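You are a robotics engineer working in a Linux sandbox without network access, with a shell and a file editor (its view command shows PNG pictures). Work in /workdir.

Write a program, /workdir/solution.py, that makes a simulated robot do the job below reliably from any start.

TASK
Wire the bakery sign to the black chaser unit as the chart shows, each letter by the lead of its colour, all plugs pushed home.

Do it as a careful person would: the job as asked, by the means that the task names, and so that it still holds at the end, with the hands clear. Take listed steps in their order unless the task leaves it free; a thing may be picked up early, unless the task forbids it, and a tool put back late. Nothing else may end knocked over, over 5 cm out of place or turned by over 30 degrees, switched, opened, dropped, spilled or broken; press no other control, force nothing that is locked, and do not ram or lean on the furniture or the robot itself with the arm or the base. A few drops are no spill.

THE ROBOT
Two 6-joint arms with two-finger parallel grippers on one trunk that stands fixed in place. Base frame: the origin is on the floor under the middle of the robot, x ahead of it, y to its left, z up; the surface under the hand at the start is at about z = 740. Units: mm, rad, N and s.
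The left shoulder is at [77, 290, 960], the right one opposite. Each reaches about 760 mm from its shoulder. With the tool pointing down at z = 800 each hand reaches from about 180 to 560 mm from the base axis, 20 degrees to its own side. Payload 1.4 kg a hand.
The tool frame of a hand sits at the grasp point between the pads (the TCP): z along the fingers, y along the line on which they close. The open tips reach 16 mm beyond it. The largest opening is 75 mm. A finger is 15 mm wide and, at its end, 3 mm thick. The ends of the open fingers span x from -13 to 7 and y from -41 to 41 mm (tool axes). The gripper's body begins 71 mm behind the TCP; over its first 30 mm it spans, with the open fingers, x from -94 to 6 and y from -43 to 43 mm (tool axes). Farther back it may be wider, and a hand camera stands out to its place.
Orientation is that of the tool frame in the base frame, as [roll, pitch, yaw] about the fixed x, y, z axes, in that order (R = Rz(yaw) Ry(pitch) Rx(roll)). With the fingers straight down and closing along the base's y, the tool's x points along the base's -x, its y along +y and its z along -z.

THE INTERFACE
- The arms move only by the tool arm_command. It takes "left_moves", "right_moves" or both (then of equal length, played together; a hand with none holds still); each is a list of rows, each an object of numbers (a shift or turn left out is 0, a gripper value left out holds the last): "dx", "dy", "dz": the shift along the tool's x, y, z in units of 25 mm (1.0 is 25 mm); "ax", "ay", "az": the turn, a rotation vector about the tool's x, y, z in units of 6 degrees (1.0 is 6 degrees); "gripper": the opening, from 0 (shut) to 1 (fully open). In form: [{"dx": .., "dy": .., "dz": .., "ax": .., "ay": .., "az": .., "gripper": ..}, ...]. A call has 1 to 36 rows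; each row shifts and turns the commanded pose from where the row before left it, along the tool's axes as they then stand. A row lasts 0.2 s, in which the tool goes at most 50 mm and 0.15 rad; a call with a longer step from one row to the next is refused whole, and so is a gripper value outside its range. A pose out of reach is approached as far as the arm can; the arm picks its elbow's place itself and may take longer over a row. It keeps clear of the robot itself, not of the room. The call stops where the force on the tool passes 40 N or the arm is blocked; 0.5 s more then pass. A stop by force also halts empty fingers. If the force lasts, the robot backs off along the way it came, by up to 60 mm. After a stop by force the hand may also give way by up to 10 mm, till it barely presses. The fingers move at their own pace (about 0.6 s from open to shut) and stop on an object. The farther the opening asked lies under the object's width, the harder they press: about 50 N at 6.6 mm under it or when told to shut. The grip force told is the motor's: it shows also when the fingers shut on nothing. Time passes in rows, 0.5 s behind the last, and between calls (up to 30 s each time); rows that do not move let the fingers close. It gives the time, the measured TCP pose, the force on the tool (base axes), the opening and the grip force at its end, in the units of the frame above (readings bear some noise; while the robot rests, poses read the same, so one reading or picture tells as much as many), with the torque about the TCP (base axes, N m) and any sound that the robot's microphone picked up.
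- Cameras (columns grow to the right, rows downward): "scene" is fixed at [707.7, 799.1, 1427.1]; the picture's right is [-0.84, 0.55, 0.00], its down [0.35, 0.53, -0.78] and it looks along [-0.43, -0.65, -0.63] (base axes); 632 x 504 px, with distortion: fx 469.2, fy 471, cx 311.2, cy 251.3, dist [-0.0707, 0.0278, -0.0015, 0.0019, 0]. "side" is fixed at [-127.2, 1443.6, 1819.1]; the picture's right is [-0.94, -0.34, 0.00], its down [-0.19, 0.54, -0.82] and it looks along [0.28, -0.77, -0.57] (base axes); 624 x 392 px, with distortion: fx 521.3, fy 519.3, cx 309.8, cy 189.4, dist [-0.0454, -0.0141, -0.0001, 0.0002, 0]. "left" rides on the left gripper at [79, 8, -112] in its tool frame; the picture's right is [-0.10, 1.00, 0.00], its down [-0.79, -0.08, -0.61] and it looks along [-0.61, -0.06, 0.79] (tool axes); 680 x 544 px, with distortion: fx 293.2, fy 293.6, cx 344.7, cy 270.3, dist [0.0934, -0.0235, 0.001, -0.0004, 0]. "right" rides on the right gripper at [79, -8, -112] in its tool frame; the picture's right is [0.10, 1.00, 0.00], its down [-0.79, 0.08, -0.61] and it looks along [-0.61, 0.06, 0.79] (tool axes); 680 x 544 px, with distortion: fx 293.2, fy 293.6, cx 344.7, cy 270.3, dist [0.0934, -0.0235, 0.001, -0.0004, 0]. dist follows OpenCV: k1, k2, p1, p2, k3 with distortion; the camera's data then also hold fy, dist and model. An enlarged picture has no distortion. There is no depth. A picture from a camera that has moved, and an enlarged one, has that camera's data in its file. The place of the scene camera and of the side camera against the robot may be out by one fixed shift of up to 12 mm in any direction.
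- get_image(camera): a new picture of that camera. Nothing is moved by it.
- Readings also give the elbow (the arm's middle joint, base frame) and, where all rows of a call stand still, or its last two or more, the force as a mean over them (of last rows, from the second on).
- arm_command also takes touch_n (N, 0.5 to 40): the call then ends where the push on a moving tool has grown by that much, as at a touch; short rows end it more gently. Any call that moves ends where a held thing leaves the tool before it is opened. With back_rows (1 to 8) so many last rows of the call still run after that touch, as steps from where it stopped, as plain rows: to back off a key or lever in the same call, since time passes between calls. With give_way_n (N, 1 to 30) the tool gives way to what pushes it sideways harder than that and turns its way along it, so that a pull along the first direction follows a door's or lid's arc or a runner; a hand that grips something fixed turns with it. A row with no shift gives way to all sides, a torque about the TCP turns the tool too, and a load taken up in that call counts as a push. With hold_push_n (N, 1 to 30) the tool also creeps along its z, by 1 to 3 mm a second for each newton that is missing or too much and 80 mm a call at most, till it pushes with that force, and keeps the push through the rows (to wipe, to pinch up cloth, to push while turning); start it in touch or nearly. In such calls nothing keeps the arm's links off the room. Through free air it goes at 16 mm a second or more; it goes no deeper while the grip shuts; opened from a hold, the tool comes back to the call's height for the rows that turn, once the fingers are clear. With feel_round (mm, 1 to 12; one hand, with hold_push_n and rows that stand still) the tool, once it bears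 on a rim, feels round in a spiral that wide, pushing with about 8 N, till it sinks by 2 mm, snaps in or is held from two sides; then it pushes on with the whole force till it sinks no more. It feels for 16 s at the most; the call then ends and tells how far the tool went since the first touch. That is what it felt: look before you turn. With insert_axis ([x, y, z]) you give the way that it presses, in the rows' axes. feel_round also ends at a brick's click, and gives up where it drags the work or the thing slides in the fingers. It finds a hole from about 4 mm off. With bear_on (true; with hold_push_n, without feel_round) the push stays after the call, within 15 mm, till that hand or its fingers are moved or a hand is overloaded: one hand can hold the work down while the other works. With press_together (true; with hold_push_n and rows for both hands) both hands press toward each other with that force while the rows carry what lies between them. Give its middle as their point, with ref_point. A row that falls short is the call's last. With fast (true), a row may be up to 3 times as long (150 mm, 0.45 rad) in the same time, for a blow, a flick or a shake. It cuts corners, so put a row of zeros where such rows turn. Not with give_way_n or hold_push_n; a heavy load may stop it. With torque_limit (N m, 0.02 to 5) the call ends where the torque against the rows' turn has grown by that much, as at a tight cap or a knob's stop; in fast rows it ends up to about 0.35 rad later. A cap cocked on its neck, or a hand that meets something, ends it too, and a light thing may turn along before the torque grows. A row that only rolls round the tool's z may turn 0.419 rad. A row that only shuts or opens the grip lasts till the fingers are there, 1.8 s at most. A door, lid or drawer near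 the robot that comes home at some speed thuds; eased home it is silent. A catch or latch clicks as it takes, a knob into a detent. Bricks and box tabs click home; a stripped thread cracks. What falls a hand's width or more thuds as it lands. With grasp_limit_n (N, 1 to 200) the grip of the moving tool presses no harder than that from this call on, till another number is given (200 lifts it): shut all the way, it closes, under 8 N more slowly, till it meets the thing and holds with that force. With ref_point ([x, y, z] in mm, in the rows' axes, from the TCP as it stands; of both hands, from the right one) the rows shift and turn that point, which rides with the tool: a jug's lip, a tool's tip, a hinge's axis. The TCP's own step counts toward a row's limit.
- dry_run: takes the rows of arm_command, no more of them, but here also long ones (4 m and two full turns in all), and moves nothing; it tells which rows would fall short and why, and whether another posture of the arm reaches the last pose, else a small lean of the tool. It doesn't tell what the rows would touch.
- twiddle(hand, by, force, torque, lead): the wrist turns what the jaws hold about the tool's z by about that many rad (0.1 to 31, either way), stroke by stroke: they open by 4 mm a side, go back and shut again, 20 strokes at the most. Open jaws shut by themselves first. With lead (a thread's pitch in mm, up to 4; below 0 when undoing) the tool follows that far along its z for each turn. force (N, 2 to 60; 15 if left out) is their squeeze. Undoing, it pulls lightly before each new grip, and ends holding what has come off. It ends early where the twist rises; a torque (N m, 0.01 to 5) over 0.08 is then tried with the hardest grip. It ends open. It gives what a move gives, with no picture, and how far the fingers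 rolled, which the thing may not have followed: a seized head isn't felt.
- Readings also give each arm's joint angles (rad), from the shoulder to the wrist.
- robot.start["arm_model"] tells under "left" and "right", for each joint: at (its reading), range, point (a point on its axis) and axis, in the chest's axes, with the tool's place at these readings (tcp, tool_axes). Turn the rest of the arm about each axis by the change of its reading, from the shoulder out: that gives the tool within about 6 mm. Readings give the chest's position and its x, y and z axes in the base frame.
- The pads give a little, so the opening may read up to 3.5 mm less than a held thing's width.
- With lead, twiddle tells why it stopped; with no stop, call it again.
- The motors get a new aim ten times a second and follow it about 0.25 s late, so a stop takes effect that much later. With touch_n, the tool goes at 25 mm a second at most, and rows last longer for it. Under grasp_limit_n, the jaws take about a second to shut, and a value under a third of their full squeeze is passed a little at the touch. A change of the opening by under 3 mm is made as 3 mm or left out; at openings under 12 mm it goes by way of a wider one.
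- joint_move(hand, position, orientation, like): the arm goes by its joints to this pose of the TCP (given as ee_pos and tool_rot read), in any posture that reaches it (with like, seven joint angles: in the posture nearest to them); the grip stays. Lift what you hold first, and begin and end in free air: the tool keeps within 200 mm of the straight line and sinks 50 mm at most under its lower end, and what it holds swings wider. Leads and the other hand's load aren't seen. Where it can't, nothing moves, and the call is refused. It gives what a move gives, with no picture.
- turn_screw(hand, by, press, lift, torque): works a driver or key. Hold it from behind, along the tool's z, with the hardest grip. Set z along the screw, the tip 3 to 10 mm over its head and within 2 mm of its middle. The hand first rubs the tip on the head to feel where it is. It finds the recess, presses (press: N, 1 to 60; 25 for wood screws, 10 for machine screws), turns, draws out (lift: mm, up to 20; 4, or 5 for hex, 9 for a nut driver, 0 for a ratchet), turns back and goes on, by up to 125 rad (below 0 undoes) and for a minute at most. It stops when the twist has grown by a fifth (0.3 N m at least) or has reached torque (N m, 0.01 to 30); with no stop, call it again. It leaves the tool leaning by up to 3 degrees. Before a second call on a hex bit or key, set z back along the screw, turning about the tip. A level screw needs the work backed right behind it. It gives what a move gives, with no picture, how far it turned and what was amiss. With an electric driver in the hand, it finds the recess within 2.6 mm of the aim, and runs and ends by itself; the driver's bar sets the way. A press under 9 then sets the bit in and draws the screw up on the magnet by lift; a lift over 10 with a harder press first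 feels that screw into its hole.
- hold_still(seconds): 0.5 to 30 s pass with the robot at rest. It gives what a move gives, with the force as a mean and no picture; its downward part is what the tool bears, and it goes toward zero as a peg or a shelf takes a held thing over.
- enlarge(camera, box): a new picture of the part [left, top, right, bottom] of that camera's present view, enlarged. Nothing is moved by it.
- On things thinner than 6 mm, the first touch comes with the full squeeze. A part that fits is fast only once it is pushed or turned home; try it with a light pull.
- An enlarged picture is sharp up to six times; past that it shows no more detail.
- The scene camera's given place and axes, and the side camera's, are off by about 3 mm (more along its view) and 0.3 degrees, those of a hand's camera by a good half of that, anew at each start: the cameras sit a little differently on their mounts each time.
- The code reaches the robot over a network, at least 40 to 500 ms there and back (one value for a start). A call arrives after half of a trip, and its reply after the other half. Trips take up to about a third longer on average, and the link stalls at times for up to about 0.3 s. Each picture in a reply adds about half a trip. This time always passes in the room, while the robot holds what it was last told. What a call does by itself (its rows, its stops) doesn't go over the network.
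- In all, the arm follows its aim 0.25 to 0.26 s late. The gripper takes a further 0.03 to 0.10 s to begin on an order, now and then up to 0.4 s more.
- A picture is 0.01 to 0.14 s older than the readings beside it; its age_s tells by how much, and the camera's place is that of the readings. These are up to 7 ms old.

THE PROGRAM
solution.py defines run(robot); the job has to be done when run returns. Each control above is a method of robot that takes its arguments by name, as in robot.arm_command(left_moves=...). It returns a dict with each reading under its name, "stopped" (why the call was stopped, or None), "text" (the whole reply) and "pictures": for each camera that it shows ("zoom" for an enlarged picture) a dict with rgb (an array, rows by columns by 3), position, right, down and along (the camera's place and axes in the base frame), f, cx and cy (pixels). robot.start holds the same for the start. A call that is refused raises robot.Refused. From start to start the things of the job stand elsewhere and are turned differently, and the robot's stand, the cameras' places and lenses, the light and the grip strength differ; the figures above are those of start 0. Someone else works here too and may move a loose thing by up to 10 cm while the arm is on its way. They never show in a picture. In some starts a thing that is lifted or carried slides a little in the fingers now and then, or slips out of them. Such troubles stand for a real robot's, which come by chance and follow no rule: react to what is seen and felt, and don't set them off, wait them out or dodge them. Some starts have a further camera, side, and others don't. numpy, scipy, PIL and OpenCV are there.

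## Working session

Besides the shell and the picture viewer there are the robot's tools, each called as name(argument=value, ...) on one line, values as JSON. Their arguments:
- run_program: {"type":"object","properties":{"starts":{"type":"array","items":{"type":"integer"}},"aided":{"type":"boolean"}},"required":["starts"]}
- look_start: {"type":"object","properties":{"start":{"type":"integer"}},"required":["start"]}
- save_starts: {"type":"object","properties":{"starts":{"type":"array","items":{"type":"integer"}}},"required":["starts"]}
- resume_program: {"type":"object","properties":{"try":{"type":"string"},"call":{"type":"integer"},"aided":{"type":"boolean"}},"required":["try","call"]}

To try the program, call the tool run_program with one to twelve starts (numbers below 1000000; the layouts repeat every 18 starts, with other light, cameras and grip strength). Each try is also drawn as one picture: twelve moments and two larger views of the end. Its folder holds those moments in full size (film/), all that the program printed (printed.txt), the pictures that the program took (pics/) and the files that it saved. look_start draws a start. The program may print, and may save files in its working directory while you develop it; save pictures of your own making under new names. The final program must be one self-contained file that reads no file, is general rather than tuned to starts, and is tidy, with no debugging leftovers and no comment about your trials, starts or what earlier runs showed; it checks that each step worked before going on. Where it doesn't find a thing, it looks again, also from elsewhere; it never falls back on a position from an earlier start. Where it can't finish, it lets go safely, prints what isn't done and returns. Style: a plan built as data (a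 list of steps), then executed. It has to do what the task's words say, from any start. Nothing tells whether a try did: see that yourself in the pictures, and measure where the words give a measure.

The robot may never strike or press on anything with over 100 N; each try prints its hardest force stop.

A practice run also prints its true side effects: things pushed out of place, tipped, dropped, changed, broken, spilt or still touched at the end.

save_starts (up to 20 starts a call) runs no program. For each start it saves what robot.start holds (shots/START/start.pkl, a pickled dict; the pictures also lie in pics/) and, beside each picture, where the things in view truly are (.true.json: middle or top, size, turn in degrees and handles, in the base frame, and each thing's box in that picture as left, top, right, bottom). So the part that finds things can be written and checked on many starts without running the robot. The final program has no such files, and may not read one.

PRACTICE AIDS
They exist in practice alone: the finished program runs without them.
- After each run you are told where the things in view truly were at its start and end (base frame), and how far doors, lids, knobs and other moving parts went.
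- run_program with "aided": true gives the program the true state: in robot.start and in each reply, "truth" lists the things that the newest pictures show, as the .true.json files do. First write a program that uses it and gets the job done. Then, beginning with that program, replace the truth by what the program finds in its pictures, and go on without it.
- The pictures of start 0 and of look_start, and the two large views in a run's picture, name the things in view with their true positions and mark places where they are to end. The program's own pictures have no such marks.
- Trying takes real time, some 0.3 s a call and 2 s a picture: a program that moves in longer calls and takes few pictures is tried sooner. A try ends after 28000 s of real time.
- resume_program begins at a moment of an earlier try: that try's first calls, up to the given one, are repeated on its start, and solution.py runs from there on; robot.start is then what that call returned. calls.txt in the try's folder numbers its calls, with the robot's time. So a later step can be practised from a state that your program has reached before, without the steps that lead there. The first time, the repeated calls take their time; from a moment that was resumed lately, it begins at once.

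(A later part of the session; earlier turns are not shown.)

```bash
cd /workdir; ls; wc -l src/*; cat build.sh; cat src/10_base.py src/20_marks.py
```

```text
__pycache__
a1.py
a10.py
a11.py
a12.py
a13.py
a14.py
a15.py
a16.py
a17.py
a18.py
a19.py
a2.py
a20.py
a21.py
a22.py
a23.py
a24.py
a25.py
a26.py
a27.py
a3.py
a4.py
a5.py
a6.py
a7.py
a8.py
a9.py
ba1.py
ba2.pkl
ba2.py
build.sh
core.py
cp.py
dev.py
e1.py
e10.py
e11.py
e12.py
e13.py
e14.py
e15.py
e2.py
e3.py
e4.py
e5.py
e6.py
e7.py
e8.py
e9.py
em.py
ew.py
gauge.py
head7.py
head9.py
kin0.py
lib0.py
m2.py
m3.py
measure.py
montage.py
pics
pics.py
replay.py
runs
sfm.py
shots
solution.py
src
src_v1
src_v2
start0
t1.py
truth.py
v
vis0.py
  142 src/10_base.py
  118 src/20_marks.py
  312 src/30_arm.py
  260 src/40_plug.py
   53 src/45_chart.py
   81 src/50_room.py
  102 src/55_pin.py
  216 src/60_job.py
  276 src/70_wire.py
   90 src/80_run.py
 1650 total
#!/bin/bash
# build.sh [experiment.py]; without an argument: the final program (lines marked #dev are left out)
cd /workdir
cat src/*.py > core.py
if [ -n "$1" ]; then cat core.py dev.py "$1" > solution.py; else grep -v '#dev$' core.py > solution.py; fi
python3 -m py_compile solution.py
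from collections import namedtuple
from itertools import islice

import cv2
import numpy as np
from scipy.ndimage import gaussian_filter1d
from scipy.spatial.transform import Rotation

X, Y, Z = np.eye(3)
TABLE = 740.0
SIDE = {"left": 1, "right": -1}

# The rig's frame lies amid the chaser's sockets: x toward the sign, y toward socket 1, z up.
CHASER_TOP = 36.0
SIGN_FACE = 174.4
CHASER_SOCKETS = np.array([[0, 100 - 40 * k, 0] for k in range(6)], float)
SIGN_SOCKETS = np.array([[SIGN_FACE, 205 - 82 * k, -7.2] for k in range(6)], float)
DIGITS = np.array([[-27.57, 100.2, 0], [-27.13, 60.09, 0], [-26.81, 19.44, 0],
                   [-26.88, -20.49, 0], [-26.5, -59.77, 0], [-26.82, -99.43, 0]])
DIGIT_AREAS = np.array([106.5, 126.9, 125.8, 124.5, 138.6, 138.2])
MARKS = np.vstack([DIGITS, CHASER_SOCKETS, SIGN_SOCKETS])


class Trouble(Exception):
    """A step did not come off."""


# ---------------------------------------------------------------- geometry

def unit(v):
    return np.asarray(v, float) / np.linalg.norm(v)


def turn(vector):
    return cv2.Rodrigues(np.asarray(vector, float))[0]


def turn_of(matrix):
    return Rotation.from_matrix(matrix[:3, :3]).as_rotvec()


def frame(position=(0, 0, 0), axes=np.eye(3)):
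    pose = np.eye(4)
    pose[:3, :3], pose[:3, 3] = axes, position
    return pose


def inv(pose):
    return frame(-pose[:3, 3] @ pose[:3, :3], pose[:3, :3].T)


def apply(pose, points):
    return np.asarray(points, float) @ pose[:3, :3].T + pose[:3, 3]


def about(point, spin, shift=(0, 0, 0)):
    """The motion that turns by the vector spin about a point and then shifts."""
    axes = turn(spin)
    return frame(point - axes @ point + shift, axes)


def moved(pose, shift):
    return frame(pose[:3, 3] + shift, pose[:3, :3])


def squared(columns):
    u, _, v = np.linalg.svd(np.array(columns, float).T)
    return u @ v


def hand_pose(position, yaw=0.0, tilt=0.0, roll=0.0):
    """Fingers down, then leant forward by tilt and turned about the vertical by yaw (degrees)."""
    axes = Rotation.from_euler("ZYX", [yaw, -tilt, roll], degrees=True).as_matrix()
    return frame(position, axes @ np.diag([-1.0, 1.0, -1.0]))


def between(a, b, share):
    axes = a[:3, :3] @ turn(share * turn_of(inv(a) @ b))
    return frame(a[:3, 3] + share * (b[:3, 3] - a[:3, 3]), axes)


def apart(a, b):
    """The distance in mm and the angle in degrees between two poses."""
    return np.linalg.norm(a[:3, 3] - b[:3, 3]), np.degrees(np.linalg.norm(turn_of(inv(a) @ b)))


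def heading(vector):
    return np.degrees(np.arctan2(vector[1], vector[0]))


def toward(degrees):
    """The level unit vector at a heading."""
    return np.array([np.cos(np.radians(degrees)), np.sin(np.radians(degrees)), 0.0])


def wrapped(degrees):
    return (degrees + 180) % 360 - 180


def disc(radius):
    return cv2.getStructuringElement(cv2.MORPH_ELLIPSE, (2 * int(radius) + 1,) * 2)


class View:
    """A picture with its camera, whose pose has the axes right, down and along."""

    def __init__(self, picture):
        self.rgb = picture["rgb"]
        self.lens = np.array([[picture["f"], 0, picture["cx"]],
                              [0, picture.get("fy", picture["f"]), picture["cy"]], [0, 0, 1.0]])
        self.dist = np.array(picture.get("dist", np.zeros(5)), float)
        self.told = frame(picture["position"], squared([picture[k] for k in ("right", "down", "along")]))
        self.pose = self.told

    def pixels(self, points, pose=None):
        q = apply(inv(self.pose if pose is None else pose), points)
        depth = np.maximum(q[..., 2], 1e-3)
        x, y = q[..., 0] / depth, q[..., 1] / depth
        r = np.minimum(x * x + y * y, 3.0)
        k1, k2, p1, p2 = self.dist[:4]
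        k = 1 + k1 * r + k2 * r * r
        u = x * k + 2 * p1 * x * y + p2 * (r + 2 * x * x)
        v = y * k + p1 * (r + 2 * y * y) + 2 * p2 * x * y
        return np.stack([u * self.lens[0, 0] + self.lens[0, 2], v * self.lens[1, 1] + self.lens[1, 2]], -1)

    def rays(self, pixels):
        flat = cv2.undistortPoints(np.asarray(pixels, float).reshape(-1, 1, 2), self.lens, self.dist).reshape(-1, 2)
        return np.c_[flat, np.ones(len(flat))] @ self.pose[:3, :3].T

    def shows(self, points, margin=0):
        uv = self.pixels(points)
        return ((uv >= margin) & (uv <= np.array(self.rgb.shape[1::-1]) - 1 - margin)).all(-1)

    def flat(self, middle, across, down, half_width, half_height, step, image=None):
        """The picture drawn on a plane, and the place of each of its pixels."""
        u = np.arange(-half_width, half_width + step / 2, step)
        v = np.arange(-half_height, half_height + step / 2, step)
        places = middle + u[None, :, None] * across + v[:, None, None] * down
        table = np.clip(self.pixels(places), -9, 9999).astype(np.float32)
        drawn = cv2.remap(self.rgb if image is None else image, table, None, cv2.INTER_LINEAR)
        return drawn.astype(np.float32), places


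# ---------------------------------------------------------------- the marks on the chaser and the sign

def blobs(mask, places):
    """The middle, area, width and height of each patch of a mask on a plane."""
    count, _, stats, middles = cv2.connectedComponentsWithStats(mask.astype(np.uint8))
    origin = places[0, 0]
    across, down = places[0, 1] - origin, places[1, 0] - origin
    step = np.linalg.norm(across)
    return [(origin + across * middles[i, 0] + down * middles[i, 1],
             stats[i, 4] * step ** 2, stats[i, 2] * step, stats[i, 3] * step) for i in range(1, count)]


def find_digits(view, rig, reach):
    step = 0.4 if reach < 50 else 0.6
    image, places = view.flat(apply(rig, DIGITS.mean(0)), rig[:3, 1], rig[:3, 0], 115 + reach, 14 + reach, step)
    grey = image.min(2)
    ground = cv2.morphologyEx(grey, cv2.MORPH_OPEN, disc(4.5 / step))
    peak = cv2.dilate(grey, disc(5 / step))
    mask = (grey > (ground + peak) / 2) & (peak - ground > 60) & (ground < 0.65 * peak)
    return [b for b in blobs(mask, places) if 50 < b[1] < 220 and 7 < b[2] < 24 and 12 < b[3] < 30]


def find_ring(view, place, rig, reach):
    step = 0.15
    image, places = view.flat(place, rig[:3, 1], rig[:3, 0], reach + 5, reach + 5, step)
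    k = int(5 / step)
    radius = np.hypot(*np.mgrid[-k:k + 1, -k:k + 1]) * step
    ring = np.exp(-((radius - 3.6) / 0.45) ** 2).astype(np.float32)
    band = ((radius > 2.4) & (radius < 5)).astype(np.float32)
    match = cv2.matchTemplate(image.mean(2), ring, cv2.TM_CCOEFF_NORMED, mask=band)
    match = np.nan_to_num(match, posinf=0, neginf=0)
    i, j = np.unravel_index(match.argmax(), match.shape)
    inside = 0 < i < len(match) - 1 and 0 < j < len(match) - 1
    return places[i + k, j + k] if inside and 0.55 < match[i, j] <= 1 else None


def find_holes(view, rig, reach):
    step = 0.4
    image, places = view.flat(apply(rig, SIGN_SOCKETS.mean(0)), rig[:3, 1], Z, 215 + reach, 10 + reach, step)
    grey = cv2.GaussianBlur(image.mean(2), (0, 0), 1)
    ground = cv2.morphologyEx(grey, cv2.MORPH_CLOSE, disc(6 / step))
    deepest = cv2.erode(grey, disc(4 / step))
    mask = (grey < (ground + deepest) / 2) & (deepest < 0.72 * ground)
    return [b for b in blobs(mask, places)
            if 15 < b[1] < 50 and 4 < b[2] < 11 and 4 < b[3] < 11 and b[1] > 0.55 * b[2] * b[3]]


def pair_up(found, row, reach):
    """Which patches answer to which marks of a row that may lie up to reach off."""
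    best, best_score = [], -1
    places = np.array([b[0] for b in found])
    for place in places:
        for anchor in row:
            shift = place - anchor
            if np.linalg.norm(shift) > reach:
                continue
            gaps = np.linalg.norm(places[None] - (row + shift)[:, None], axis=2)
            allowed = 3 + (0.2 if reach > 50 else 0.1) * np.linalg.norm(row - anchor, axis=1)
            pairs = [(k, found[gaps[k].argmin()]) for k in range(len(row)) if gaps[k].min() < min(allowed[k], 18)]
            score = len(pairs) - 0.9 * np.linalg.norm(shift) / reach
            if score > best_score:
                best, best_score = pairs, score
    return best


def find_marks(view, rig, reach):
    """The marks that a view shows, as {index in MARKS: pixel}."""
    places, fine, seen = apply(rig, MARKS), reach < 10, {}
    for k, blob in pair_up(find_digits(view, rig, reach), places[:6], reach):
        if not fine or abs(blob[1] / DIGIT_AREAS[k] - 1) < 0.15:
            seen[k] = blob[0]
    for k, blob in pair_up(find_holes(view, rig, reach), places[12:], reach):
        seen[12 + k] = blob[0]
    for k in range(6, 12):
        if fine and view.shows(places[k], 10):
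            ring = find_ring(view, places[k], rig, 3)
            if ring is not None:
                seen[k] = ring
    return {k: view.pixels(place) for k, place in seen.items() if view.shows(place, 4)}


def find_rig(view, guess):
    """The rig's rough pose from the chaser's six digits, or None."""
    pairs = pair_up(find_digits(view, guess, 170), apply(guess, DIGITS), 190)
    if len(pairs) < 6:
        return None
    places = np.array([blob[0] for _, blob in pairs])
    along = places[0] - places[-1]
    if np.abs(np.cross(places - places.mean(0), unit(along))).max() > 3:
        return None
    axes = turn(Z * np.radians(heading(along) - 90))
    return frame(places.mean(0) - axes @ DIGITS.mean(0), axes)


def mark_misses(view, pose, rig, marks):
    """How far the marks lie from where a camera pose puts them, and how that changes with a motion of the camera."""
    places = apply(rig, MARKS[list(marks)])
    at = view.pixels(places, pose)
    steps = np.diag([1e-4] * 3 + [1e-2] * 3)
    slopes = [(view.pixels(places, about(pose[:3, 3], s[:3], s[3:]) @ pose) - at).ravel() / s.max() for s in steps]
    return (np.array(list(marks.values())) - at).ravel(), np.array(slopes).T


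def fit_camera(view, start, rig, marks, spread):
    """The camera pose near start that fits the marks, and the marks that agree with it."""
    if not marks:
        return start, marks
    motion, pose = np.zeros(6), start
    for scale in (30, 10, 3, 1, 0.5, 0.5, 0.5):
        miss, slopes = mark_misses(view, pose, rig, marks)
        far = np.repeat(np.linalg.norm(miss.reshape(-1, 2), axis=1), 2)
        weight = 1 / (1 + (far / scale) ** 2) / 0.25 ** 2
        normal = slopes.T @ (slopes * weight[:, None]) + np.diag(spread ** -2.0)
        motion += np.linalg.solve(normal, slopes.T @ (weight * miss) - motion / spread ** 2)
        pose = about(start[:3, 3], motion[:3], motion[3:]) @ start
    return pose, {k: uv for (k, uv), miss in zip(marks.items(), far[::2]) if miss < 1.2}
```

```bash
cd /workdir; cat src/30_arm.py
```

```text
# ---------------------------------------------------------------- an arm, and how its true pose differs from its readings

OFFSET_SPREAD = np.radians([1.3, 0.5, 0.6, 2.0, 2.0, 2.0])
SAG = np.array([0, 0.0008, 0, 0.009, 0.008, 0])
SAG_SPREAD = np.array([0, 0.0005, 0.001, 0.003, 0.005, 0])
PLAY = np.array([0.002] * 3 + [0.5] * 3)
UNKNOWNS = 48
STIFFNESS = np.array([80, 80, 80, 10, 10, 10.0])
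SLACK = np.radians([0.25, 0.55, 0.35, 0.4, 0.38, 0.3])


class Arm:
    """One arm's readings and chain. Its errors are six numbers a joint, the joints' sag and the camera's seat."""

    def __init__(self, name, start):
        model = start["arm_model"][name]
        self.name, self.side = name, SIDE[name]
        self.used = [i for i, axis in enumerate(model["axis"]) if np.any(axis)]
        chest = frame(start["chest position"], squared(start["chest axes"]))
        self.rest = np.array(model["at"])[self.used]
        self.limits = np.array(model["range"])[self.used]
        self.points = apply(chest, np.array(model["point"])[self.used])
        self.axes = np.array([chest[:3, :3] @ unit(model["axis"][i]) for i in self.used])
        self.tool = chest @ frame(model["tcp"], squared(model["tool_axes"]))
        self.base = self.points[0]
        self.errors = np.zeros(UNKNOWNS)
        self.middle = 0.0
        self.read(start)
        self.aim, self.bias = self.joints, np.zeros(6)
        self.home = hand_pose([270, 360 * self.side, 980], 0, -8)
        self.ready = self.solve(hand_pose([380, 220 * self.side, 840], 0, 10))
        self.first = View(start["pictures"][name])
        self.eye = inv(self.told) @ self.first.told
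        bench = bench_colour(self.first.rgb)
        self.balance = BENCH_TONE * bench[1] / bench

    def read(self, reply):
        axes = Rotation.from_euler("xyz", reply[self.name + "_tool_rot"]).as_matrix()
        self.told = frame(reply[self.name + "_ee_pos"], axes)
        self.joints = np.array(reply[self.name + "_joint angles"])[self.used]
        finer = self.solve(self.told, margin=-0.1)
        self.joints = self.joints if finer is None else finer
        self.width = reply[self.name + "_grip_width"]
        self.force = np.array(reply[self.name + "_ft_force"])

    def chain(self, joints):
        """The tool's pose, and each joint's point and axes (the first is the one it turns about)."""
        motion, points, bases = np.eye(4), [], []
        for point, axis, angle in zip(self.points, self.axes, joints - self.rest):
            other = unit(np.cross(axis, X if abs(axis[2]) > 0.7 else Z))
            points.append(apply(motion, point))
            bases.append(np.array([axis, other, np.cross(axis, other)]) @ motion[:3, :3].T)
            motion = motion @ about(point, axis * angle)
        return motion @ self.tool, np.array(points), np.array(bases)

    def slopes(self, joints, point=(0, 0, 0)):
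        """How a point of the tool moves (mm) and the tool turns with each joint."""
        tool, points, bases = self.chain(joints)
        return np.vstack([np.cross(bases[:, 0], apply(tool, point) - points).T, bases[:, 0].T])

    def yielding(self, joints, push, point=(0, 0, 0)):
        """How far the joints give way when a point of the tool pushes with a force (N)."""
        return self.slopes(joints, point)[:3].T @ push / 1000 / STIFFNESS

    def solve(self, target, joints=None, margin=0.0):
        """Joint angles that reach a pose, or None."""
        joints = self.joints if joints is None else joints
        low, high = self.limits[:, 0] + margin, self.limits[:, 1] - margin
        last = np.inf
        for count in range(40):
            tool, points, bases = self.chain(joints)
            miss = np.r_[(target[:3, 3] - tool[:3, 3]) / 200, turn_of(target @ inv(tool))]
            size = np.linalg.norm(miss)
            if size < 2e-4:
                return joints
            if count > 8 and size > 0.98 * last:
                break
            slopes = np.vstack([np.cross(bases[:, 0], tool[:3, 3] - points).T / 200, bases[:, 0].T])
            step = slopes.T @ np.linalg.solve(slopes @ slopes.T + 1e-3 * np.eye(6), miss)
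            joints, last = np.clip(joints + step * min(1, 0.5 / (np.abs(step).max() + 1e-9)), low, high), size
        return None

    def error_motions(self, joints):
        """For each joint its point, its usual sag, and what one unit of each unknown does there."""
        tool, points, bases = self.chain(joints)
        masses = [(1, 1.47, points[1:3].mean(0)), (2, 0.98, points[2:4].mean(0)), (3, 0.47, points[3:5].mean(0)),
                  (4, 0.4, points[5]), (5, 0.8, apply(tool, [-38, 0, -95]))]
        parts = []
        for j, (point, base) in enumerate(zip(points, bases)):
            lever = sum(mass * (place - point) for link, mass, place in masses if link >= j)
            torque = 9.81e-3 * np.cross(lever, -Z) @ base[0]
            built = 1.0 if j < 5 else 0.0
            effect = np.zeros((6, UNKNOWNS))
            effect[:3, 6 * j:6 * j + 3] = base.T * [OFFSET_SPREAD[j], 0.003 * built, 0.003 * built]
            effect[3:, 6 * j + 3:6 * j + 6] = base.T * 0.8 * built
            effect[:3, 36 + j] = base[0] * torque * SAG_SPREAD[j]
            parts.append((point, np.r_[base[0] * torque * SAG[j], 0, 0, 0], effect))
        return parts

    def error(self, parts):
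        """The motion that takes the tool from where it is read to where it is."""
        total = np.eye(4)
        for point, usual, effect in parts:
            motion = usual + effect @ self.errors
            total = total @ about(point, motion[:3], motion[3:])
        return total

    @property
    def seat(self):
        return frame(self.errors[45:] * 1.5, turn(self.errors[42:45] * 0.003))

    @property
    def pose(self):
        return self.error(self.error_motions(self.joints)) @ self.told

    def camera(self, view):
        """The pose of this hand's camera at a view, and how it changes with each unknown."""
        pose = self.error(view.parts) @ view.told @ self.seat
        slopes = np.zeros((6, UNKNOWNS))
        for point, _, effect in view.parts:
            slopes[:3] += effect[:3]
            slopes[3:] += effect[3:] + np.cross(effect[:3].T, pose[:3, 3] - point).T
        slopes[:3, 42:45] = pose[:3, :3] * 0.003
        slopes[3:, 45:] = pose[:3, :3] * 1.5
        return pose, slopes

    def joints_for(self, target, joints=None):
        """What the joints have to read for the tool to be at a pose, or None."""
        joints = self.joints if joints is None else joints
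        for _ in range(3):
            last, joints = joints, self.solve(inv(self.error(self.error_motions(joints))) @ target, joints)
            if joints is None or np.abs(joints - last).max() < 0.01:
                break
        return joints


def rows_through(poses, step, swing, grip=None):
    """The rows that lead straight from each pose to the next, at most step mm and swing rad at a time."""
    rows = []
    for a, b in zip(poses, poses[1:]):
        distance, angle = apart(a, b)
        count = max(1, int(np.ceil(max(distance / step, np.radians(angle) / swing))))
        for i in range(count):
            change = inv(between(a, b, i / count)) @ between(a, b, (i + 1) / count)
            values = np.r_[change[:3, 3] / 25, np.degrees(turn_of(change)) / 6]
            rows.append(dict(zip(("dx", "dy", "dz", "ax", "ay", "az"), map(float, values))))
    if grip is not None:
        rows[0]["gripper"] = float(np.clip(grip / 75, 0, 1))
    return rows


class Cell:
    """The robot at its bench: it moves, looks, and keeps the rig's pose and the arms' errors up to date."""

    def __init__(self, robot):
        self.robot = robot
        self.arms = {name: Arm(name, robot.start) for name in SIDE}
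        self.rig = None
        self.sightings = []
        self.snaps = 0

    def command(self, arm, rows, aim=None, **options):
        """Runs rows that end at the joint angles aim, and tells whether they did."""
        for i in range(0, len(rows), 36):
            reply = self.robot.arm_command(**{arm.name + "_moves": rows[i:i + 36]}, **options)
            for each in self.arms.values():
                each.read(reply)
            self.snaps += "snap" in str(reply.get("heard"))
            if reply["stopped"] or "out of reach" in reply["text"]:
                arm.aim = arm.joints
                return False
        arm.aim = arm.aim if aim is None else aim
        return True

    def drive(self, arm, stops, step=30, swing=0.12, grip=None, push=None, point=(0, 0, 0), **options):
        """Moves through joint angles in one call. The command leads each joint by its slack, and by what
        it will yield to a push (N, at a point of the tool; one for all stops or one for each)."""
        joints, lead, aims = arm.joints, arm.aim - arm.joints, [arm.aim]
        way = np.zeros(6)
        for stop, force in zip(stops, np.broadcast_to(0 if push is None else push, (len(stops), 3))):
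            last, joints = joints, stop
            change = joints - last
            long = np.abs(change).max() > 0.2
            if long:
                before = arm.solve(between(arm.chain(joints)[0], arm.chain(last)[0], 0.2), joints)
                change = change if before is None else joints - before
            way = np.where(np.abs(change) > 0.0008, np.sign(change), way)
            lead = np.where(way != 0, arm.bias + way * SLACK, np.clip(lead, arm.bias - SLACK, arm.bias + SLACK))
            if not long and push is None:
                aims.append(last + lead - 0.2 * way * SLACK)
            aims.append(joints + lead + arm.yielding(joints, force, point))
        aims = np.clip(aims, arm.limits[:, 0], arm.limits[:, 1])
        rows = rows_through([arm.chain(aim)[0] for aim in aims], step, swing, grip)
        done = self.command(arm, rows, aims[-1], **options)
        if done and push is None:
            arm.bias = arm.bias + 0.7 * np.abs(way) * np.clip(joints - arm.joints, -0.03, 0.03)
        return done

    def go(self, arm, *targets, **options):
        """Moves the tool through poses in one call."""
        stops = [arm.joints]
        for target in targets:
            joints = arm.joints_for(target, stops[-1])
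            stops.append(arm.joints_for(target, arm.ready) if joints is None else joints)
            if stops[-1] is None:
                raise Trouble("a pose is out of the %s arm's reach" % arm.name)
        return self.drive(arm, stops[1:], **options)

    def settle(self, arm, target, within=1.0, degrees=1.0, tries=4, point=(0, 0, 0)):
        """Nudges the tool until a point that rides with it is where the target has it."""
        for _ in range(tries):
            now = arm.pose
            if np.linalg.norm(apply(now, point) - apply(target, point)) < within and apart(now, target)[1] < degrees:
                return True
            self.go(arm, target, step=10)
        return np.linalg.norm(apply(arm.pose, point) - apply(target, point)) < 2 * within

    def grip(self, arm, width, **options):
        self.command(arm, [{"gripper": float(np.clip(width / 75, 0, 1))}, {}], **options)

    def look(self, arm, box=None):
        """A picture by a hand's camera, enlarged to a box if one is given, with the camera's true pose."""
        if box is None:
            view = View(self.robot.get_image(camera=arm.name)["pictures"][arm.name])
        else:
            view = View(self.robot.enlarge(camera=arm.name, box=[int(v) for v in box])["pictures"]["zoom"])
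        view.arm, view.parts = arm, arm.error_motions(arm.joints)
        view.pose = arm.camera(view)[0]
        return view

    def zoom(self, arm, points):
        """An enlarged picture that takes in some points."""
        pixels = arm.first.pixels(points, arm.pose @ arm.eye @ arm.seat)
        edge = np.array(arm.first.rgb.shape[1::-1])
        low = np.clip(pixels.min(0), 0, edge - 60)
        return self.look(arm, np.r_[low, np.clip(pixels.max(0), low + 50, edge - 1)])

    def look_at(self, arm, plug, around):
        """An enlarged picture of a plug and of what lies within so many mm of it."""
        return self.zoom(arm, apply(plug, CORNERS * (np.r_[PIN_END, BODY[1:]] + around)))

    def sight(self, view, rough=False):
        """Fits a view to the marks that it shows and learns from them. Gives their number."""
        start = view.arm.camera(view)[0]
        view.pose = start
        if rough:
            view.pose, _ = fit_camera(view, start, self.rig, find_marks(view, self.rig, 19), PLAY * 18)
        marks = find_marks(view, self.rig, 6)
        view.pose, marks = fit_camera(view, start, self.rig, marks, PLAY * (18 if rough else 3))
        view.marks = marks
        if len(marks) >= 4:
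            self.sightings.append(view)
            self.calibrate()
            view.pose, _ = fit_camera(view, view.arm.camera(view)[0], self.rig, marks, PLAY * 1.5)
        return len(marks)

    def calibrate(self):
        """Least squares for the rig's pose and both arms' errors over all sightings."""
        first = {name: 4 + UNKNOWNS * i for i, name in enumerate(self.arms)}
        for _ in range(2):
            normal = np.diag(np.r_[1e-4, 1e-4, 4.0, 1.0, np.ones(2 * UNKNOWNS)])
            pull = -np.r_[0, 0, 4.0 * (self.rig[2, 3] - TABLE - CHASER_TOP), 0,
                          np.concatenate([arm.errors for arm in self.arms.values()])]
            for view in self.sightings:
                pose, by_errors = view.arm.camera(view)
                miss, slopes = mark_misses(view, pose, self.rig, view.marks)
                motion = np.zeros((6, len(pull)))
                motion[3:, :3] = -np.eye(3)
                motion[:, 3] = -np.r_[Z, np.cross(Z, pose[:3, 3] - self.rig[:3, 3])]
                motion[:, first[view.arm.name]:first[view.arm.name] + UNKNOWNS] = by_errors
                weight = np.linalg.inv(0.25 ** 2 * np.eye(len(miss)) + (slopes * PLAY ** 2) @ slopes.T)
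                if view is not self.sightings[-1]:
                    weight /= max(1.0, miss @ weight @ miss / (len(miss) + 12))
                normal += motion.T @ (slopes.T @ weight @ slopes) @ motion
                pull += motion.T @ (slopes.T @ weight @ miss)
            change = np.linalg.solve(normal, pull)
            self.rig = about(self.rig[:3, 3], Z * change[3], change[:3]) @ self.rig
            for name, arm in self.arms.items():
                arm.errors = arm.errors + change[first[name]:first[name] + UNKNOWNS]

    def at_rig(self, position, yaw=0.0, tilt=0.0, roll=0.0):
        return self.rig @ hand_pose(position, yaw, tilt, roll)

    def park(self, arm):
        above = moved(arm.pose, Z * max(0.0, 930 - arm.pose[2, 3]))
        self.go(arm, above, arm.home, step=40, grip=75)

    def find_rig(self):
        guess = frame([340, 0, TABLE + CHASER_TOP])
        for name, place in (("left", (290, 20, 985)), ("right", (290, -20, 985)),
                            ("left", (370, 110, 970)), ("right", (370, -110, 970))):
            arm = self.arms[name]
            self.go(arm, hand_pose(place), step=40)
            view = self.look(arm)
            self.rig = find_rig(view, guess)
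            if self.rig is not None and self.sight(view, rough=True) >= 8:
                return arm
            self.sightings = []
            self.park(arm)
        raise Trouble("the chaser is not to be seen")

    def tour(self, arm):
        """Shows the rig to a hand's camera from many postures."""
        s = arm.side
        stops = [((-10, 40, 170), 0, 12, 0), ((0, -30, 100), 0, 25, 0), ((20, 0, 90), -45, 35, 0),
                 ((20, 60, 130), 35, 10, 0), ((0, 150, 150), 0, 10, -22), ((10, 170, 110), -50, 35, 0),
                 ((40, 250, 130), -75, 25, 0), ((0, 300, 190), -35, 10, 0)]
        for count, ((x, y, z), yaw, tilt, roll) in enumerate(stops):
            self.go(arm, self.at_rig([x, s * y, z], s * yaw, tilt, s * roll), step=40)
            self.sight(self.look(arm), rough=count < 5)
```

```bash
cd /workdir; cat src/40_plug.py src/45_chart.py src/50_room.py
```

```text
# ---------------------------------------------------------------- a plug, and its pose from its colour and outline

# A plug's frame lies amid its body: x toward the pin, y and z across the flats.
BODY = np.array([13.9, 6.37, 6.37])
ROUNDING = 2.2
PIN_END, PIN_RADIUS = 23.0, 2.7
PIN_RINGS = np.array([[20.8, PIN_RADIUS], [PIN_END, 1.35]])
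RELIEF_END, RELIEF_RADII = -23.0, (4.25, 3.0)
CORNERS = np.array([[i, j, k] for i in (-1, 1) for j in (-1, 1) for k in (-1, 1)], float)
BENCH_TONE = np.array([1.14, 1.0, 0.74])
HUES = {"red": (0, 11), "orange": (24, 9), "yellow": (48, 11), "green": (137, 35), "blue": (221, 25)}
COLOURS = list(HUES) + ["white"]


def units(vectors):
    return vectors / np.linalg.norm(vectors, axis=-1, keepdims=True)


def ramp(values, low, high):
    return np.clip((values - low) / (high - low), 0, 1)


def bench_colour(rgb):
    """The colour that the bench top has in a picture."""
    pixels = rgb[::3, ::3].reshape(-1, 3).astype(np.float32)
    ratios = pixels / (pixels[:, 1:2] + 1) / BENCH_TONE
    tan = (np.abs(ratios - 1).max(1) < 0.14) & (pixels[:, 1] > 60)
    return np.median(pixels[tan], axis=0) if tan.sum() > 200 else 150 * BENCH_TONE


def tint(view, colour, shaded=False):
    """For each pixel how well it fits a lead's colour, from 0 to 1."""
    rgb = cv2.GaussianBlur(view.rgb.astype(np.float32), (0, 0), 0.7) * view.arm.balance.astype(np.float32)
    hue, strength, value = cv2.split(cv2.cvtColor(rgb, cv2.COLOR_RGB2HSV))
    light = value / np.float32((bench_colour(view.rgb) * view.arm.balance).max())
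    if colour == "white":
        return ramp(strength, 0.26, 0.16) * ramp(light, *((0.3, 0.45) if shaded else (0.5, 0.8)))
    middle, width = HUES[colour]
    least = 0.45 if colour in ("orange", "yellow") else 0.25
    vivid = np.maximum(ramp(strength, least, least + 0.2), ramp(strength * light, least, least + 0.25))
    return ramp(np.abs(wrapped(hue - middle)), 1.4 * width, 0.8 * width) * vivid * ramp(value, 12, 30)


def sample(image, pixels):
    table = pixels.reshape(-1, pixels.shape[-2], 2).astype(np.float32)
    return cv2.remap(image, table, None, cv2.INTER_LINEAR, borderMode=cv2.BORDER_REPLICATE).astype(np.float32)


def behind_body(points, eye, margin):
    """Whether the line of sight through each point crosses the plug's body (all in the plug's frame)."""
    rays = points - eye
    rays = np.where(np.abs(rays) < 1e-9, 1e-9, rays)
    a, b = (-BODY - margin - eye) / rays, (BODY + margin - eye) / rays
    return np.minimum(a, b).max(-1) < np.maximum(a, b).min(-1)


def outline(eye):
    """Points of a plug's outline as seen from eye, their outward normals, and which of them are the pin's."""
    corners = CORNERS * (BODY - ROUNDING)
    sight = unit(-eye)
    across = unit(np.cross(sight, np.eye(3)[np.abs(sight).argmin()]))
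    drawn = (corners - eye) @ np.array([across, np.cross(sight, across)]).T / ((corners - eye) @ sight)[:, None]
    ring = corners[cv2.convexHull(drawn.astype(np.float32), returnPoints=False).ravel()]
    ahead = np.roll(ring, -1, 0)
    sides = units(np.cross(ahead - ring, ring - eye))
    sides *= np.sign((sides * ring).sum(1))[:, None]
    side = unit(np.cross(X, eye))
    points, normals = [], []
    for a, b, normal, before in zip(ring, ahead, sides, np.roll(sides, 1, 0)):
        shares = np.linspace(0, 1, int(np.linalg.norm(np.cross(b - a, sight)) / 1.2) + 2)
        for place, out in [(a, unit(normal + before))] + [(a + share * (b - a), normal) for share in shares]:
            place = place + ROUNDING * out
            stem = RELIEF_RADII[0] if place[0] < 0 else PIN_RADIUS if eye[0] > BODY[0] else -1
            if abs(out[0]) < 0.3 or abs(side @ place) > stem + 0.6:
                points.append(place)
                normals.append(out)
    body = len(points)
    for sign in (-1, 1):
        for x in np.arange(RELIEF_END + 1, -BODY[0], 1.2):
            points.append(X * x + sign * side * np.interp(-x, (BODY[0], -RELIEF_END), RELIEF_RADII))
            normals.append(sign * side)
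    relief = len(points)
    for sign in (-1, 1):
        for x in np.arange(BODY[0] + 1, PIN_RINGS[0, 0], 1.0):
            points.append(X * x + sign * side * PIN_RADIUS)
            normals.append(sign * side)
    out = unit(np.cross(side, X * PIN_END - eye))
    out *= np.sign(out[0])
    for swing in (-1.2, -0.6, -0.3, -0.1, 0.1, 0.3, 0.6, 1.2):
        normal = unit(out + swing * side)
        outward = normal - X * normal[0]
        x, radius = PIN_RINGS[(PIN_RINGS @ [normal[0], np.linalg.norm(outward)]).argmax()]
        points.append(X * x + radius * unit(outward))
        normals.append(normal)
    points, normals, index = np.array(points), np.array(normals), np.arange(len(points))
    free = (index < body) | ~behind_body(points, eye, 0.0)
    return points[free], normals[free], (index >= relief)[free]


def match_plug(view, tinted, pose, shifts, band, rear=-99.0):
    """For some shifts of a pose, how well the plug's colour ends at its outline, from a place on its axis forward."""
    points, normals, pin = outline(apply(inv(pose), view.pose[:3, 3]))
    used = ~pin & (points[:, 0] > rear)
    points, normals = points[used], normals[used]
    lengthwise = np.abs(normals[:, 0]) > 0.5 * np.abs(normals[:, 0]).max()
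    weights = np.where(lengthwise, 0.45 / lengthwise.sum(), 0.55 / max(1, (~lengthwise).sum()))
    stem = np.outer([-20, -23, -26, 22, 25, 28] if rear < RELIEF_END else [], X)
    probes = np.vstack([points - band * normals, points + band * normals, stem])
    weights = np.r_[weights, -weights, np.sign(stem[:, 0]) * -0.08]
    return sample(tinted, view.pixels(apply(pose, probes) + shifts[:, None])) @ weights / (1 + 0.04 * len(stem))


def match_pin(view, pose, shifts, band):
    """For some shifts of a pose, how well the pin ends where it stops standing out from what lies behind."""
    eye = apply(inv(pose), view.pose[:3, 3])
    points, normals, pin = outline(eye)
    end = pin & (normals[:, 0] > 0.3)
    if not end.any():
        return np.zeros(len(shifts))
    side = unit(np.cross(X, eye))
    ground = [X * x + side * out for x in (PIN_END - 1, PIN_END + 2) for out in (-4.2, 4.2)]
    probes = np.vstack([points[end] - band * normals[end], points[end] + band * normals[end], ground])
    colours = sample(view.rgb, view.pixels(apply(pose, probes) + shifts[:, None]))
    behind = np.median(colours[:, -4:], axis=1, keepdims=True)
    shade = np.log((colours[:, :-4] + 15) / (behind + 15))
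    odd = ramp(np.abs(shade.mean(2)) + 2 * np.ptp(shade, axis=2), 0.15, 0.4)
    return odd[:, :end.sum()].mean(1) - odd[:, end.sum():].mean(1)


def edge_offsets(view, tinted, points, normals, pin, reach):
    """How far along each normal the plug's edge lies (mm), and how sharp it is."""
    rays = points - view.pose[:3, 3]
    pixel = np.linalg.norm(rays.mean(0)) / view.lens[0, 0]
    steps = np.arange(-reach - 3 * pixel, reach + 3 * pixel, pixel / 2)
    along = units(np.cross(normals, rays))
    lines = shares = 0
    for shift in (-0.3, 0, 0.3):
        pixels = view.pixels((points + shift * along)[:, None] + steps[None, :, None] * normals[:, None])
        lines, shares = lines + sample(view.rgb, pixels) / 3, shares + sample(tinted, pixels) / 3
    slope = np.linalg.norm(gaussian_filter1d(lines, 2.4, axis=1, order=1), axis=2)
    slope /= np.sqrt(gaussian_filter1d(lines.mean(2), 4, axis=1) + 20)
    fall = np.clip(-12 * gaussian_filter1d(shares, 5, axis=1, order=1), 0.05, 1)
    gate = np.where(pin[:, None], 1.0, fall)
    best = (slope * gate * np.exp(-0.5 * (steps / reach) ** 2))[:, 1:-1].argmax(1) + 1
    rows = np.arange(len(best))
    a, b, c = (slope[rows, best + k] for k in (-1, 0, 1))
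    fraction = np.clip((a - c) / np.minimum(2 * (a - 2 * b + c), -1e-6), -1, 1)
    return steps[best] + fraction * pixel / 2, b * gate[rows, best] * view.shows(points, 4)


def beside_pads(points, eye):
    """Which points of a held plug's outline the fingers may cover (all in the tool's frame)."""
    corner = np.array([6.5, 0, 17]) - eye
    return (np.cross(corner, points - eye)[:, 1] < 0) & (np.abs(points[:, 1]) > 5)


def fit_plug(view, tinted, guess, spread, reaches=(1.5, 1.0, 0.6, 0.4, 0.4), tool=None):
    """The plug's pose near a guess that fits the edges in a view, and the share of its outline that was found."""
    pose = guess
    for reach in reaches:
        points, normals, pin = outline(apply(inv(pose), view.pose[:3, 3]))
        if tool is not None:
            seen = ~beside_pads(apply(inv(tool) @ pose, points), apply(inv(tool), view.pose[:3, 3]))
            points, normals, pin = points[seen], normals[seen], pin[seen]
        misses, sharp = edge_offsets(view, tinted, apply(pose, points), normals @ pose[:3, :3].T, pin, reach)
        slopes, weights = np.c_[np.cross(points, normals), normals], ramp(sharp, 0.03, 0.15)
        gone = np.r_[turn_of(inv(guess) @ pose), apply(inv(guess), pose[:3, 3])]
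        change = np.zeros(6)
        for scale in (1.0, 0.5, 0.25, 0.2, 0.2):
            trust = weights / (1 + ((misses - slopes @ change) / (scale * max(reach, 0.7))) ** 2) / (0.3 * reach) ** 2
            change = np.linalg.solve(slopes.T @ (slopes * trust[:, None]) + np.diag(spread ** -2.0),
                                     slopes.T @ (trust * misses) - gone / spread ** 2)
        pose = pose @ frame(change[3:], turn(change[:3]))
    return float(np.mean((weights > 0.2) & (np.abs(misses - slopes @ change) < 0.3))), pose


def grid(first, second, reach, step):
    steps = np.arange(-reach, reach + step / 2, step)
    return (steps[:, None, None] * first + steps[None, :, None] * second).reshape(-1, 3)


def lying(place, direction):
    """A plug that lies flat with its pin toward a direction (degrees)."""
    return frame(place, turn(Z * np.radians(direction)))


def held(x, z, angle):
    """A plug between the pads, in the tool's frame; its pin is turned from the fingers' way toward the camera."""
    return frame([x, 0, z], turn(Y * np.radians(angle - 90)))


def held_angle(hold):
    return np.degrees(np.arctan2(hold[0, 0], hold[2, 0]))


def as_held(pose):
    """A plug's pose in the tool's frame once the pads have squared it up."""
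    return held(pose[0, 3], pose[2, 3], held_angle(pose))


def match_lying(view, tinted, place, directions, reach):
    """The best match of a lying plug within reach of a place, as (score, pose)."""
    for shifts, band in ((grid(X, Y, reach, 2), 2.0), (grid(X, Y, 2.1, 0.7), 1.8)):
        scores = np.array([match_plug(view, tinted, lying(place, d), shifts, band) for d in directions])
        i, j = np.unravel_index(scores.argmax(), scores.shape)
        place, direction = place + shifts[j], directions[i]
        directions = direction + np.arange(-6, 7, 3)
    return float(scores.max()), lying(place, direction)


def lying_plugs(view, colour, height, allowed):
    """The plugs of a colour that a view shows lying at a height and at allowed places, as (score, pose), the best first."""
    tinted = tint(view, colour)
    ahead = view.pose[:3, 3] + 120 * view.pose[:3, 2]
    image, places = view.flat(np.r_[ahead[:2], height], X, Y, 330, 330, 1.0, tinted)
    inside = cv2.distanceTransform((cv2.blur(image, (3, 3)) > 0.35).astype(np.uint8), cv2.DIST_L2, 5)
    inside = cv2.GaussianBlur(inside, (0, 0), 2.5)
    peaks = (inside == cv2.dilate(inside, disc(15))) & (inside > 2.2) & (inside < 13)
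    spots = places[peaks][np.argsort(np.abs(inside[peaks] - 6))]
    found = []
    for spot in spots[allowed(spots)][:10]:
        score, plug = match_lying(view, tinted, spot, range(0, 360, 12), 12)
        if all(apart(plug, other)[0] > 10 for _, other in found):
            found.append((score, plug))
    return sorted(found, key=lambda match: -match[0])


def clutter(view, height):
    """Places on the bench that a view shows covered by something, as an array of points."""
    ahead = view.pose[:3, 3] + 120 * view.pose[:3, 2]
    image, places = view.flat(np.r_[ahead[:2], height], X, Y, 330, 330, 1.0)
    image = cv2.GaussianBlur(image, (0, 0), 0.8) + 4
    bench = bench_colour(view.rgb) + 4
    shade = np.log(image / bench)
    odd = (np.ptp(shade, axis=2) > 0.22) & (image.max(2) > 0.45 * bench.max())
    return places[::2, ::2][(cv2.blur(odd.astype(np.float32), (3, 3)) > 0.6)[::2, ::2] & view.shows(places[::2, ::2], 2)]


def held_plug(view, colour, tool, guess, angles, reach):
    """The pose in the tool's frame of a held plug, at one of some angles and up to reach mm off a guess, and its score."""
    tinted = tint(view, colour, shaded=True)
    rear = 0.0 if colour == "white" and held_angle(guess) > 0 else -99.0
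    sight = unit(apply(tool, guess[:3, 3]) - view.pose[:3, 3])
    steps = np.array(np.meshgrid(np.arange(-reach, reach, 0.45), (-4, -2, 0, 2, 4), np.linspace(-2.4, 2.4, 7))).reshape(3, -1).T
    shifts = steps @ [unit(np.cross(tool[:3, 1], sight)), sight, tool[:3, 1]]

    def scores(pose, shifts):
        return (match_plug(view, tinted, pose, shifts, 0.6, rear) + 0.3 * match_pin(view, pose, shifts, 0.6)) / 1.3

    matches = []
    for angle in angles:
        pose = tool @ held(guess[0, 3], guess[2, 3], angle)
        found = scores(pose, shifts) - 0.002 * steps[:, 1] ** 2 - 0.005 * steps[:, 2] ** 2
        matches.append((found.max(), moved(pose, shifts[found.argmax()])))
    fits, spread = [], np.array([0.01, 0.1 if len(angles) > 1 else 0.004, 0.01, 2, 0.7, 2])
    for _, pose in sorted(matches, key=lambda match: -match[0])[:4]:
        quality, pose = fit_plug(view, tinted, pose, spread, (0.6, 0.4, 0.4), tool)
        fits.append((0.75 * scores(pose, np.zeros((1, 3)))[0] + 0.25 * quality, inv(tool) @ pose))
    return max(fits, key=lambda fit: fit[0])


# ---------------------------------------------------------------- the chart

# The chart leans behind the sign. Its own frame has x toward its right and y toward its foot.
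CHART = frame([445, 0, 175], np.array([-Y, unit([-0.5, 0, -0.866]), unit([0.866, 0, -0.5])]).T)
CHART_LETTERS = np.array([[65 * (k - 2.5), -82, 0] for k in range(6)], float)
CHART_OUTPUTS = np.array([[41.5 * (k - 2.5), 92, 0] for k in range(6)], float)


class Lead(namedtuple("Lead", "letter colour output")):
    """A line of the chart: the letter and the chaser's output that it joins, both counted from the left."""

    def socket(self, end):
        return CHASER_SOCKETS[self.output] if end == "chaser" else SIGN_SOCKETS[self.letter]


def chart_leads(view, rig):
    """The leads that the chart calls for, or None if it can't be read."""
    chart = rig @ CHART

    def drawn(image=None):
        return view.flat(chart[:3, 3], chart[:3, 0], chart[:3, 1], 280, 190, 1.0, image)

    def row(mask, usual):
        signs = [b for b in blobs(mask, places) if 60 < b[1] < 1100 and 8 < b[2] < 40 and 16 < b[3] < 55]
        return np.array([blob[0] for _, blob in pair_up(signs, apply(chart, usual), 70)])

    image, places = drawn()
    grey = image.min(2)
    ground, peak = cv2.morphologyEx(grey, cv2.MORPH_OPEN, disc(7)), cv2.dilate(grey, disc(7))
    masks = {colour: drawn(tint(view, colour))[0] > 0.4 for colour in HUES}
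    letters = row(masks["red"], CHART_LETTERS)
    outputs = row((grey > (ground + peak) / 2) & (ground < 0.65 * peak), CHART_OUTPUTS)
    if len(letters) < 6 or len(outputs) < 6:
        log('chart rows', len(letters), len(outputs))  #dev
        return None
    down = (places - letters.mean(0)) @ chart[:3, 1] / ((outputs.mean(0) - letters.mean(0)) @ chart[:3, 1])
    leads = []
    for colour, mask in masks.items():
        ends = []
        for marks, low, high in ((letters, 0.17, 0.27), (outputs, 0.72, 0.82)):
            points = places[mask & (down > low) & (down < high)]
            near = np.abs((marks[:, None] - points) @ chart[:3, 0]) < 14
            ends.append(int(near.sum(1).argmax()) if near.sum() > 20 else None)
        leads.append(Lead(ends[0], colour, ends[1]))
    # The white line does not stand out from the paper: it joins what the others leave free.
    letters = set(range(6)) - {lead.letter for lead in leads}
    outputs = set(range(6)) - {lead.output for lead in leads}
    if len(letters) > 1 or len(outputs) > 1:
        log('chart lines', leads)  #dev
        return None
    return sorted(leads + [Lead(letters.pop(), "white", outputs.pop())])

# ---------------------------------------------------------------- where a hand has room

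# Boxes in the rig's frame: the chaser, the sign's foot, its letters, and the chart's stand.
FIXTURES = np.array([[(-38.5, -129, -CHASER_TOP), (38.5, 129, 0)],
                     [(SIGN_FACE, -252, -CHASER_TOP), (275, 252, 12)],
                     [(243, -250, -CHASER_TOP), (265, 250, 113)],
                     [(340, -260, -CHASER_TOP), (520, 260, 300)]])
PLUG_BOXES = {"chaser": [(-8, -8, 0), (8, 8, 37)], "sign": [(-37, -8, -8), (0, 8, 8)]}
CHEST_PLATE = np.array([(-200, -410, 800), (150, 410, 845)], float)
LENS = np.array([86.0, 0, -118])
PAD = np.array([-5.0, 0, 9])
WRIST_RADIUS = 38.0
CRUISE = 120.0


def line(corners, step=7):
    corners = np.array(corners, float)
    return np.vstack([np.linspace(a, b, int(np.linalg.norm(b - a) / step) + 2) for a, b in zip(corners, corners[1:])])


SPINE = line([X * -40, X * PIN_END])
FINGER = line([(6, 0, -70), (6, 0, 16), (-10, 0, 16), (-24, 0, 0), (-42, 0, -23), (-60, 0, -39), (-94, 0, -55)])
FINGER_THICKNESS = np.interp(FINGER[:, 2], (-58, -12, 16), (21, 7, 3))
PALM = np.vstack([line([(6, -43, z), (6, 43, z), (-94, 43, z), (-94, -43, z), (6, -43, z)], 15) for z in (-60, -100)]
                 + [line([(6, 0, -95), LENS + Z * 14], 15), LENS + CORNERS * (14, 22, 14)])


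def box_gap(points, box):
    """How far points keep from a box; below zero inside it."""
    out = np.maximum(box[0] - points, points - box[1])
    return np.linalg.norm(np.maximum(out, 0), axis=-1) + np.minimum(out.max(-1), 0)


def hidden_by(points, eye, boxes):
    """Whether a box stands between the eye and each point."""
    rays = np.where(np.abs(points - eye) < 1e-9, 1e-9, points - eye)
    hidden = np.zeros(points.shape[:-1], bool)
    for low, high in boxes:
        a, b = (low - eye) / rays, (high - eye) / rays
        enters, leaves = np.minimum(a, b).max(-1), np.maximum(a, b).min(-1)
        hidden |= (enters < leaves) & (enters < 1) & (leaves > 0)
    return hidden


def fingers(width):
    """Points on the inner and outer edges of both fingers, in the tool's frame."""
    return np.vstack([FINGER + np.outer(width / 2 + FINGER_THICKNESS * out, side * Y) for side in (-1, 1) for out in (0, 1)])


def least_gap(points, boxes):
    return box_gap(np.asarray(points)[:, None], np.transpose(boxes, (1, 0, 2))).min()


def hand_points(width):
    return np.vstack([fingers(width), PALM])


def wrist_points(arm, joints):
    """The middles of the wrist's motors, in the tool's frame."""
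    tool, points, bases = arm.chain(joints)
    return apply(inv(tool), [points[3], points[4], points[4] + 30 * bases[4, 0]])


def off_the_chest(told):
    """Whether the robot lets its hand be sent to a pose, for the plate at its chest."""
    return box_gap(apply(told, LENS), CHEST_PLATE) > 36 and box_gap(apply(told, FINGER), CHEST_PLATE).min() > 24


def posture(arm, pose, push=(0, 0, 0), spare=10):
    """Joint angles for a pose that leave some reach to spare and allow a push (N), or None."""
    joints = arm.joints_for(pose, arm.ready)
    if joints is None:
        return None
    sent = joints + arm.yielding(joints, push)
    inside = (np.minimum(joints, sent) > arm.limits[:, 0] + 0.04) & (np.maximum(joints, sent) < arm.limits[:, 1] - 0.04)
    told = arm.chain(joints)[0]
    farther = moved(told, spare * unit((told[:3, 3] - arm.base) * [1, 1, 0]))
    if inside.all() and off_the_chest(told) and off_the_chest(arm.chain(sent)[0]) and arm.solve(farther, joints) is not None:
        return joints
    return None
```

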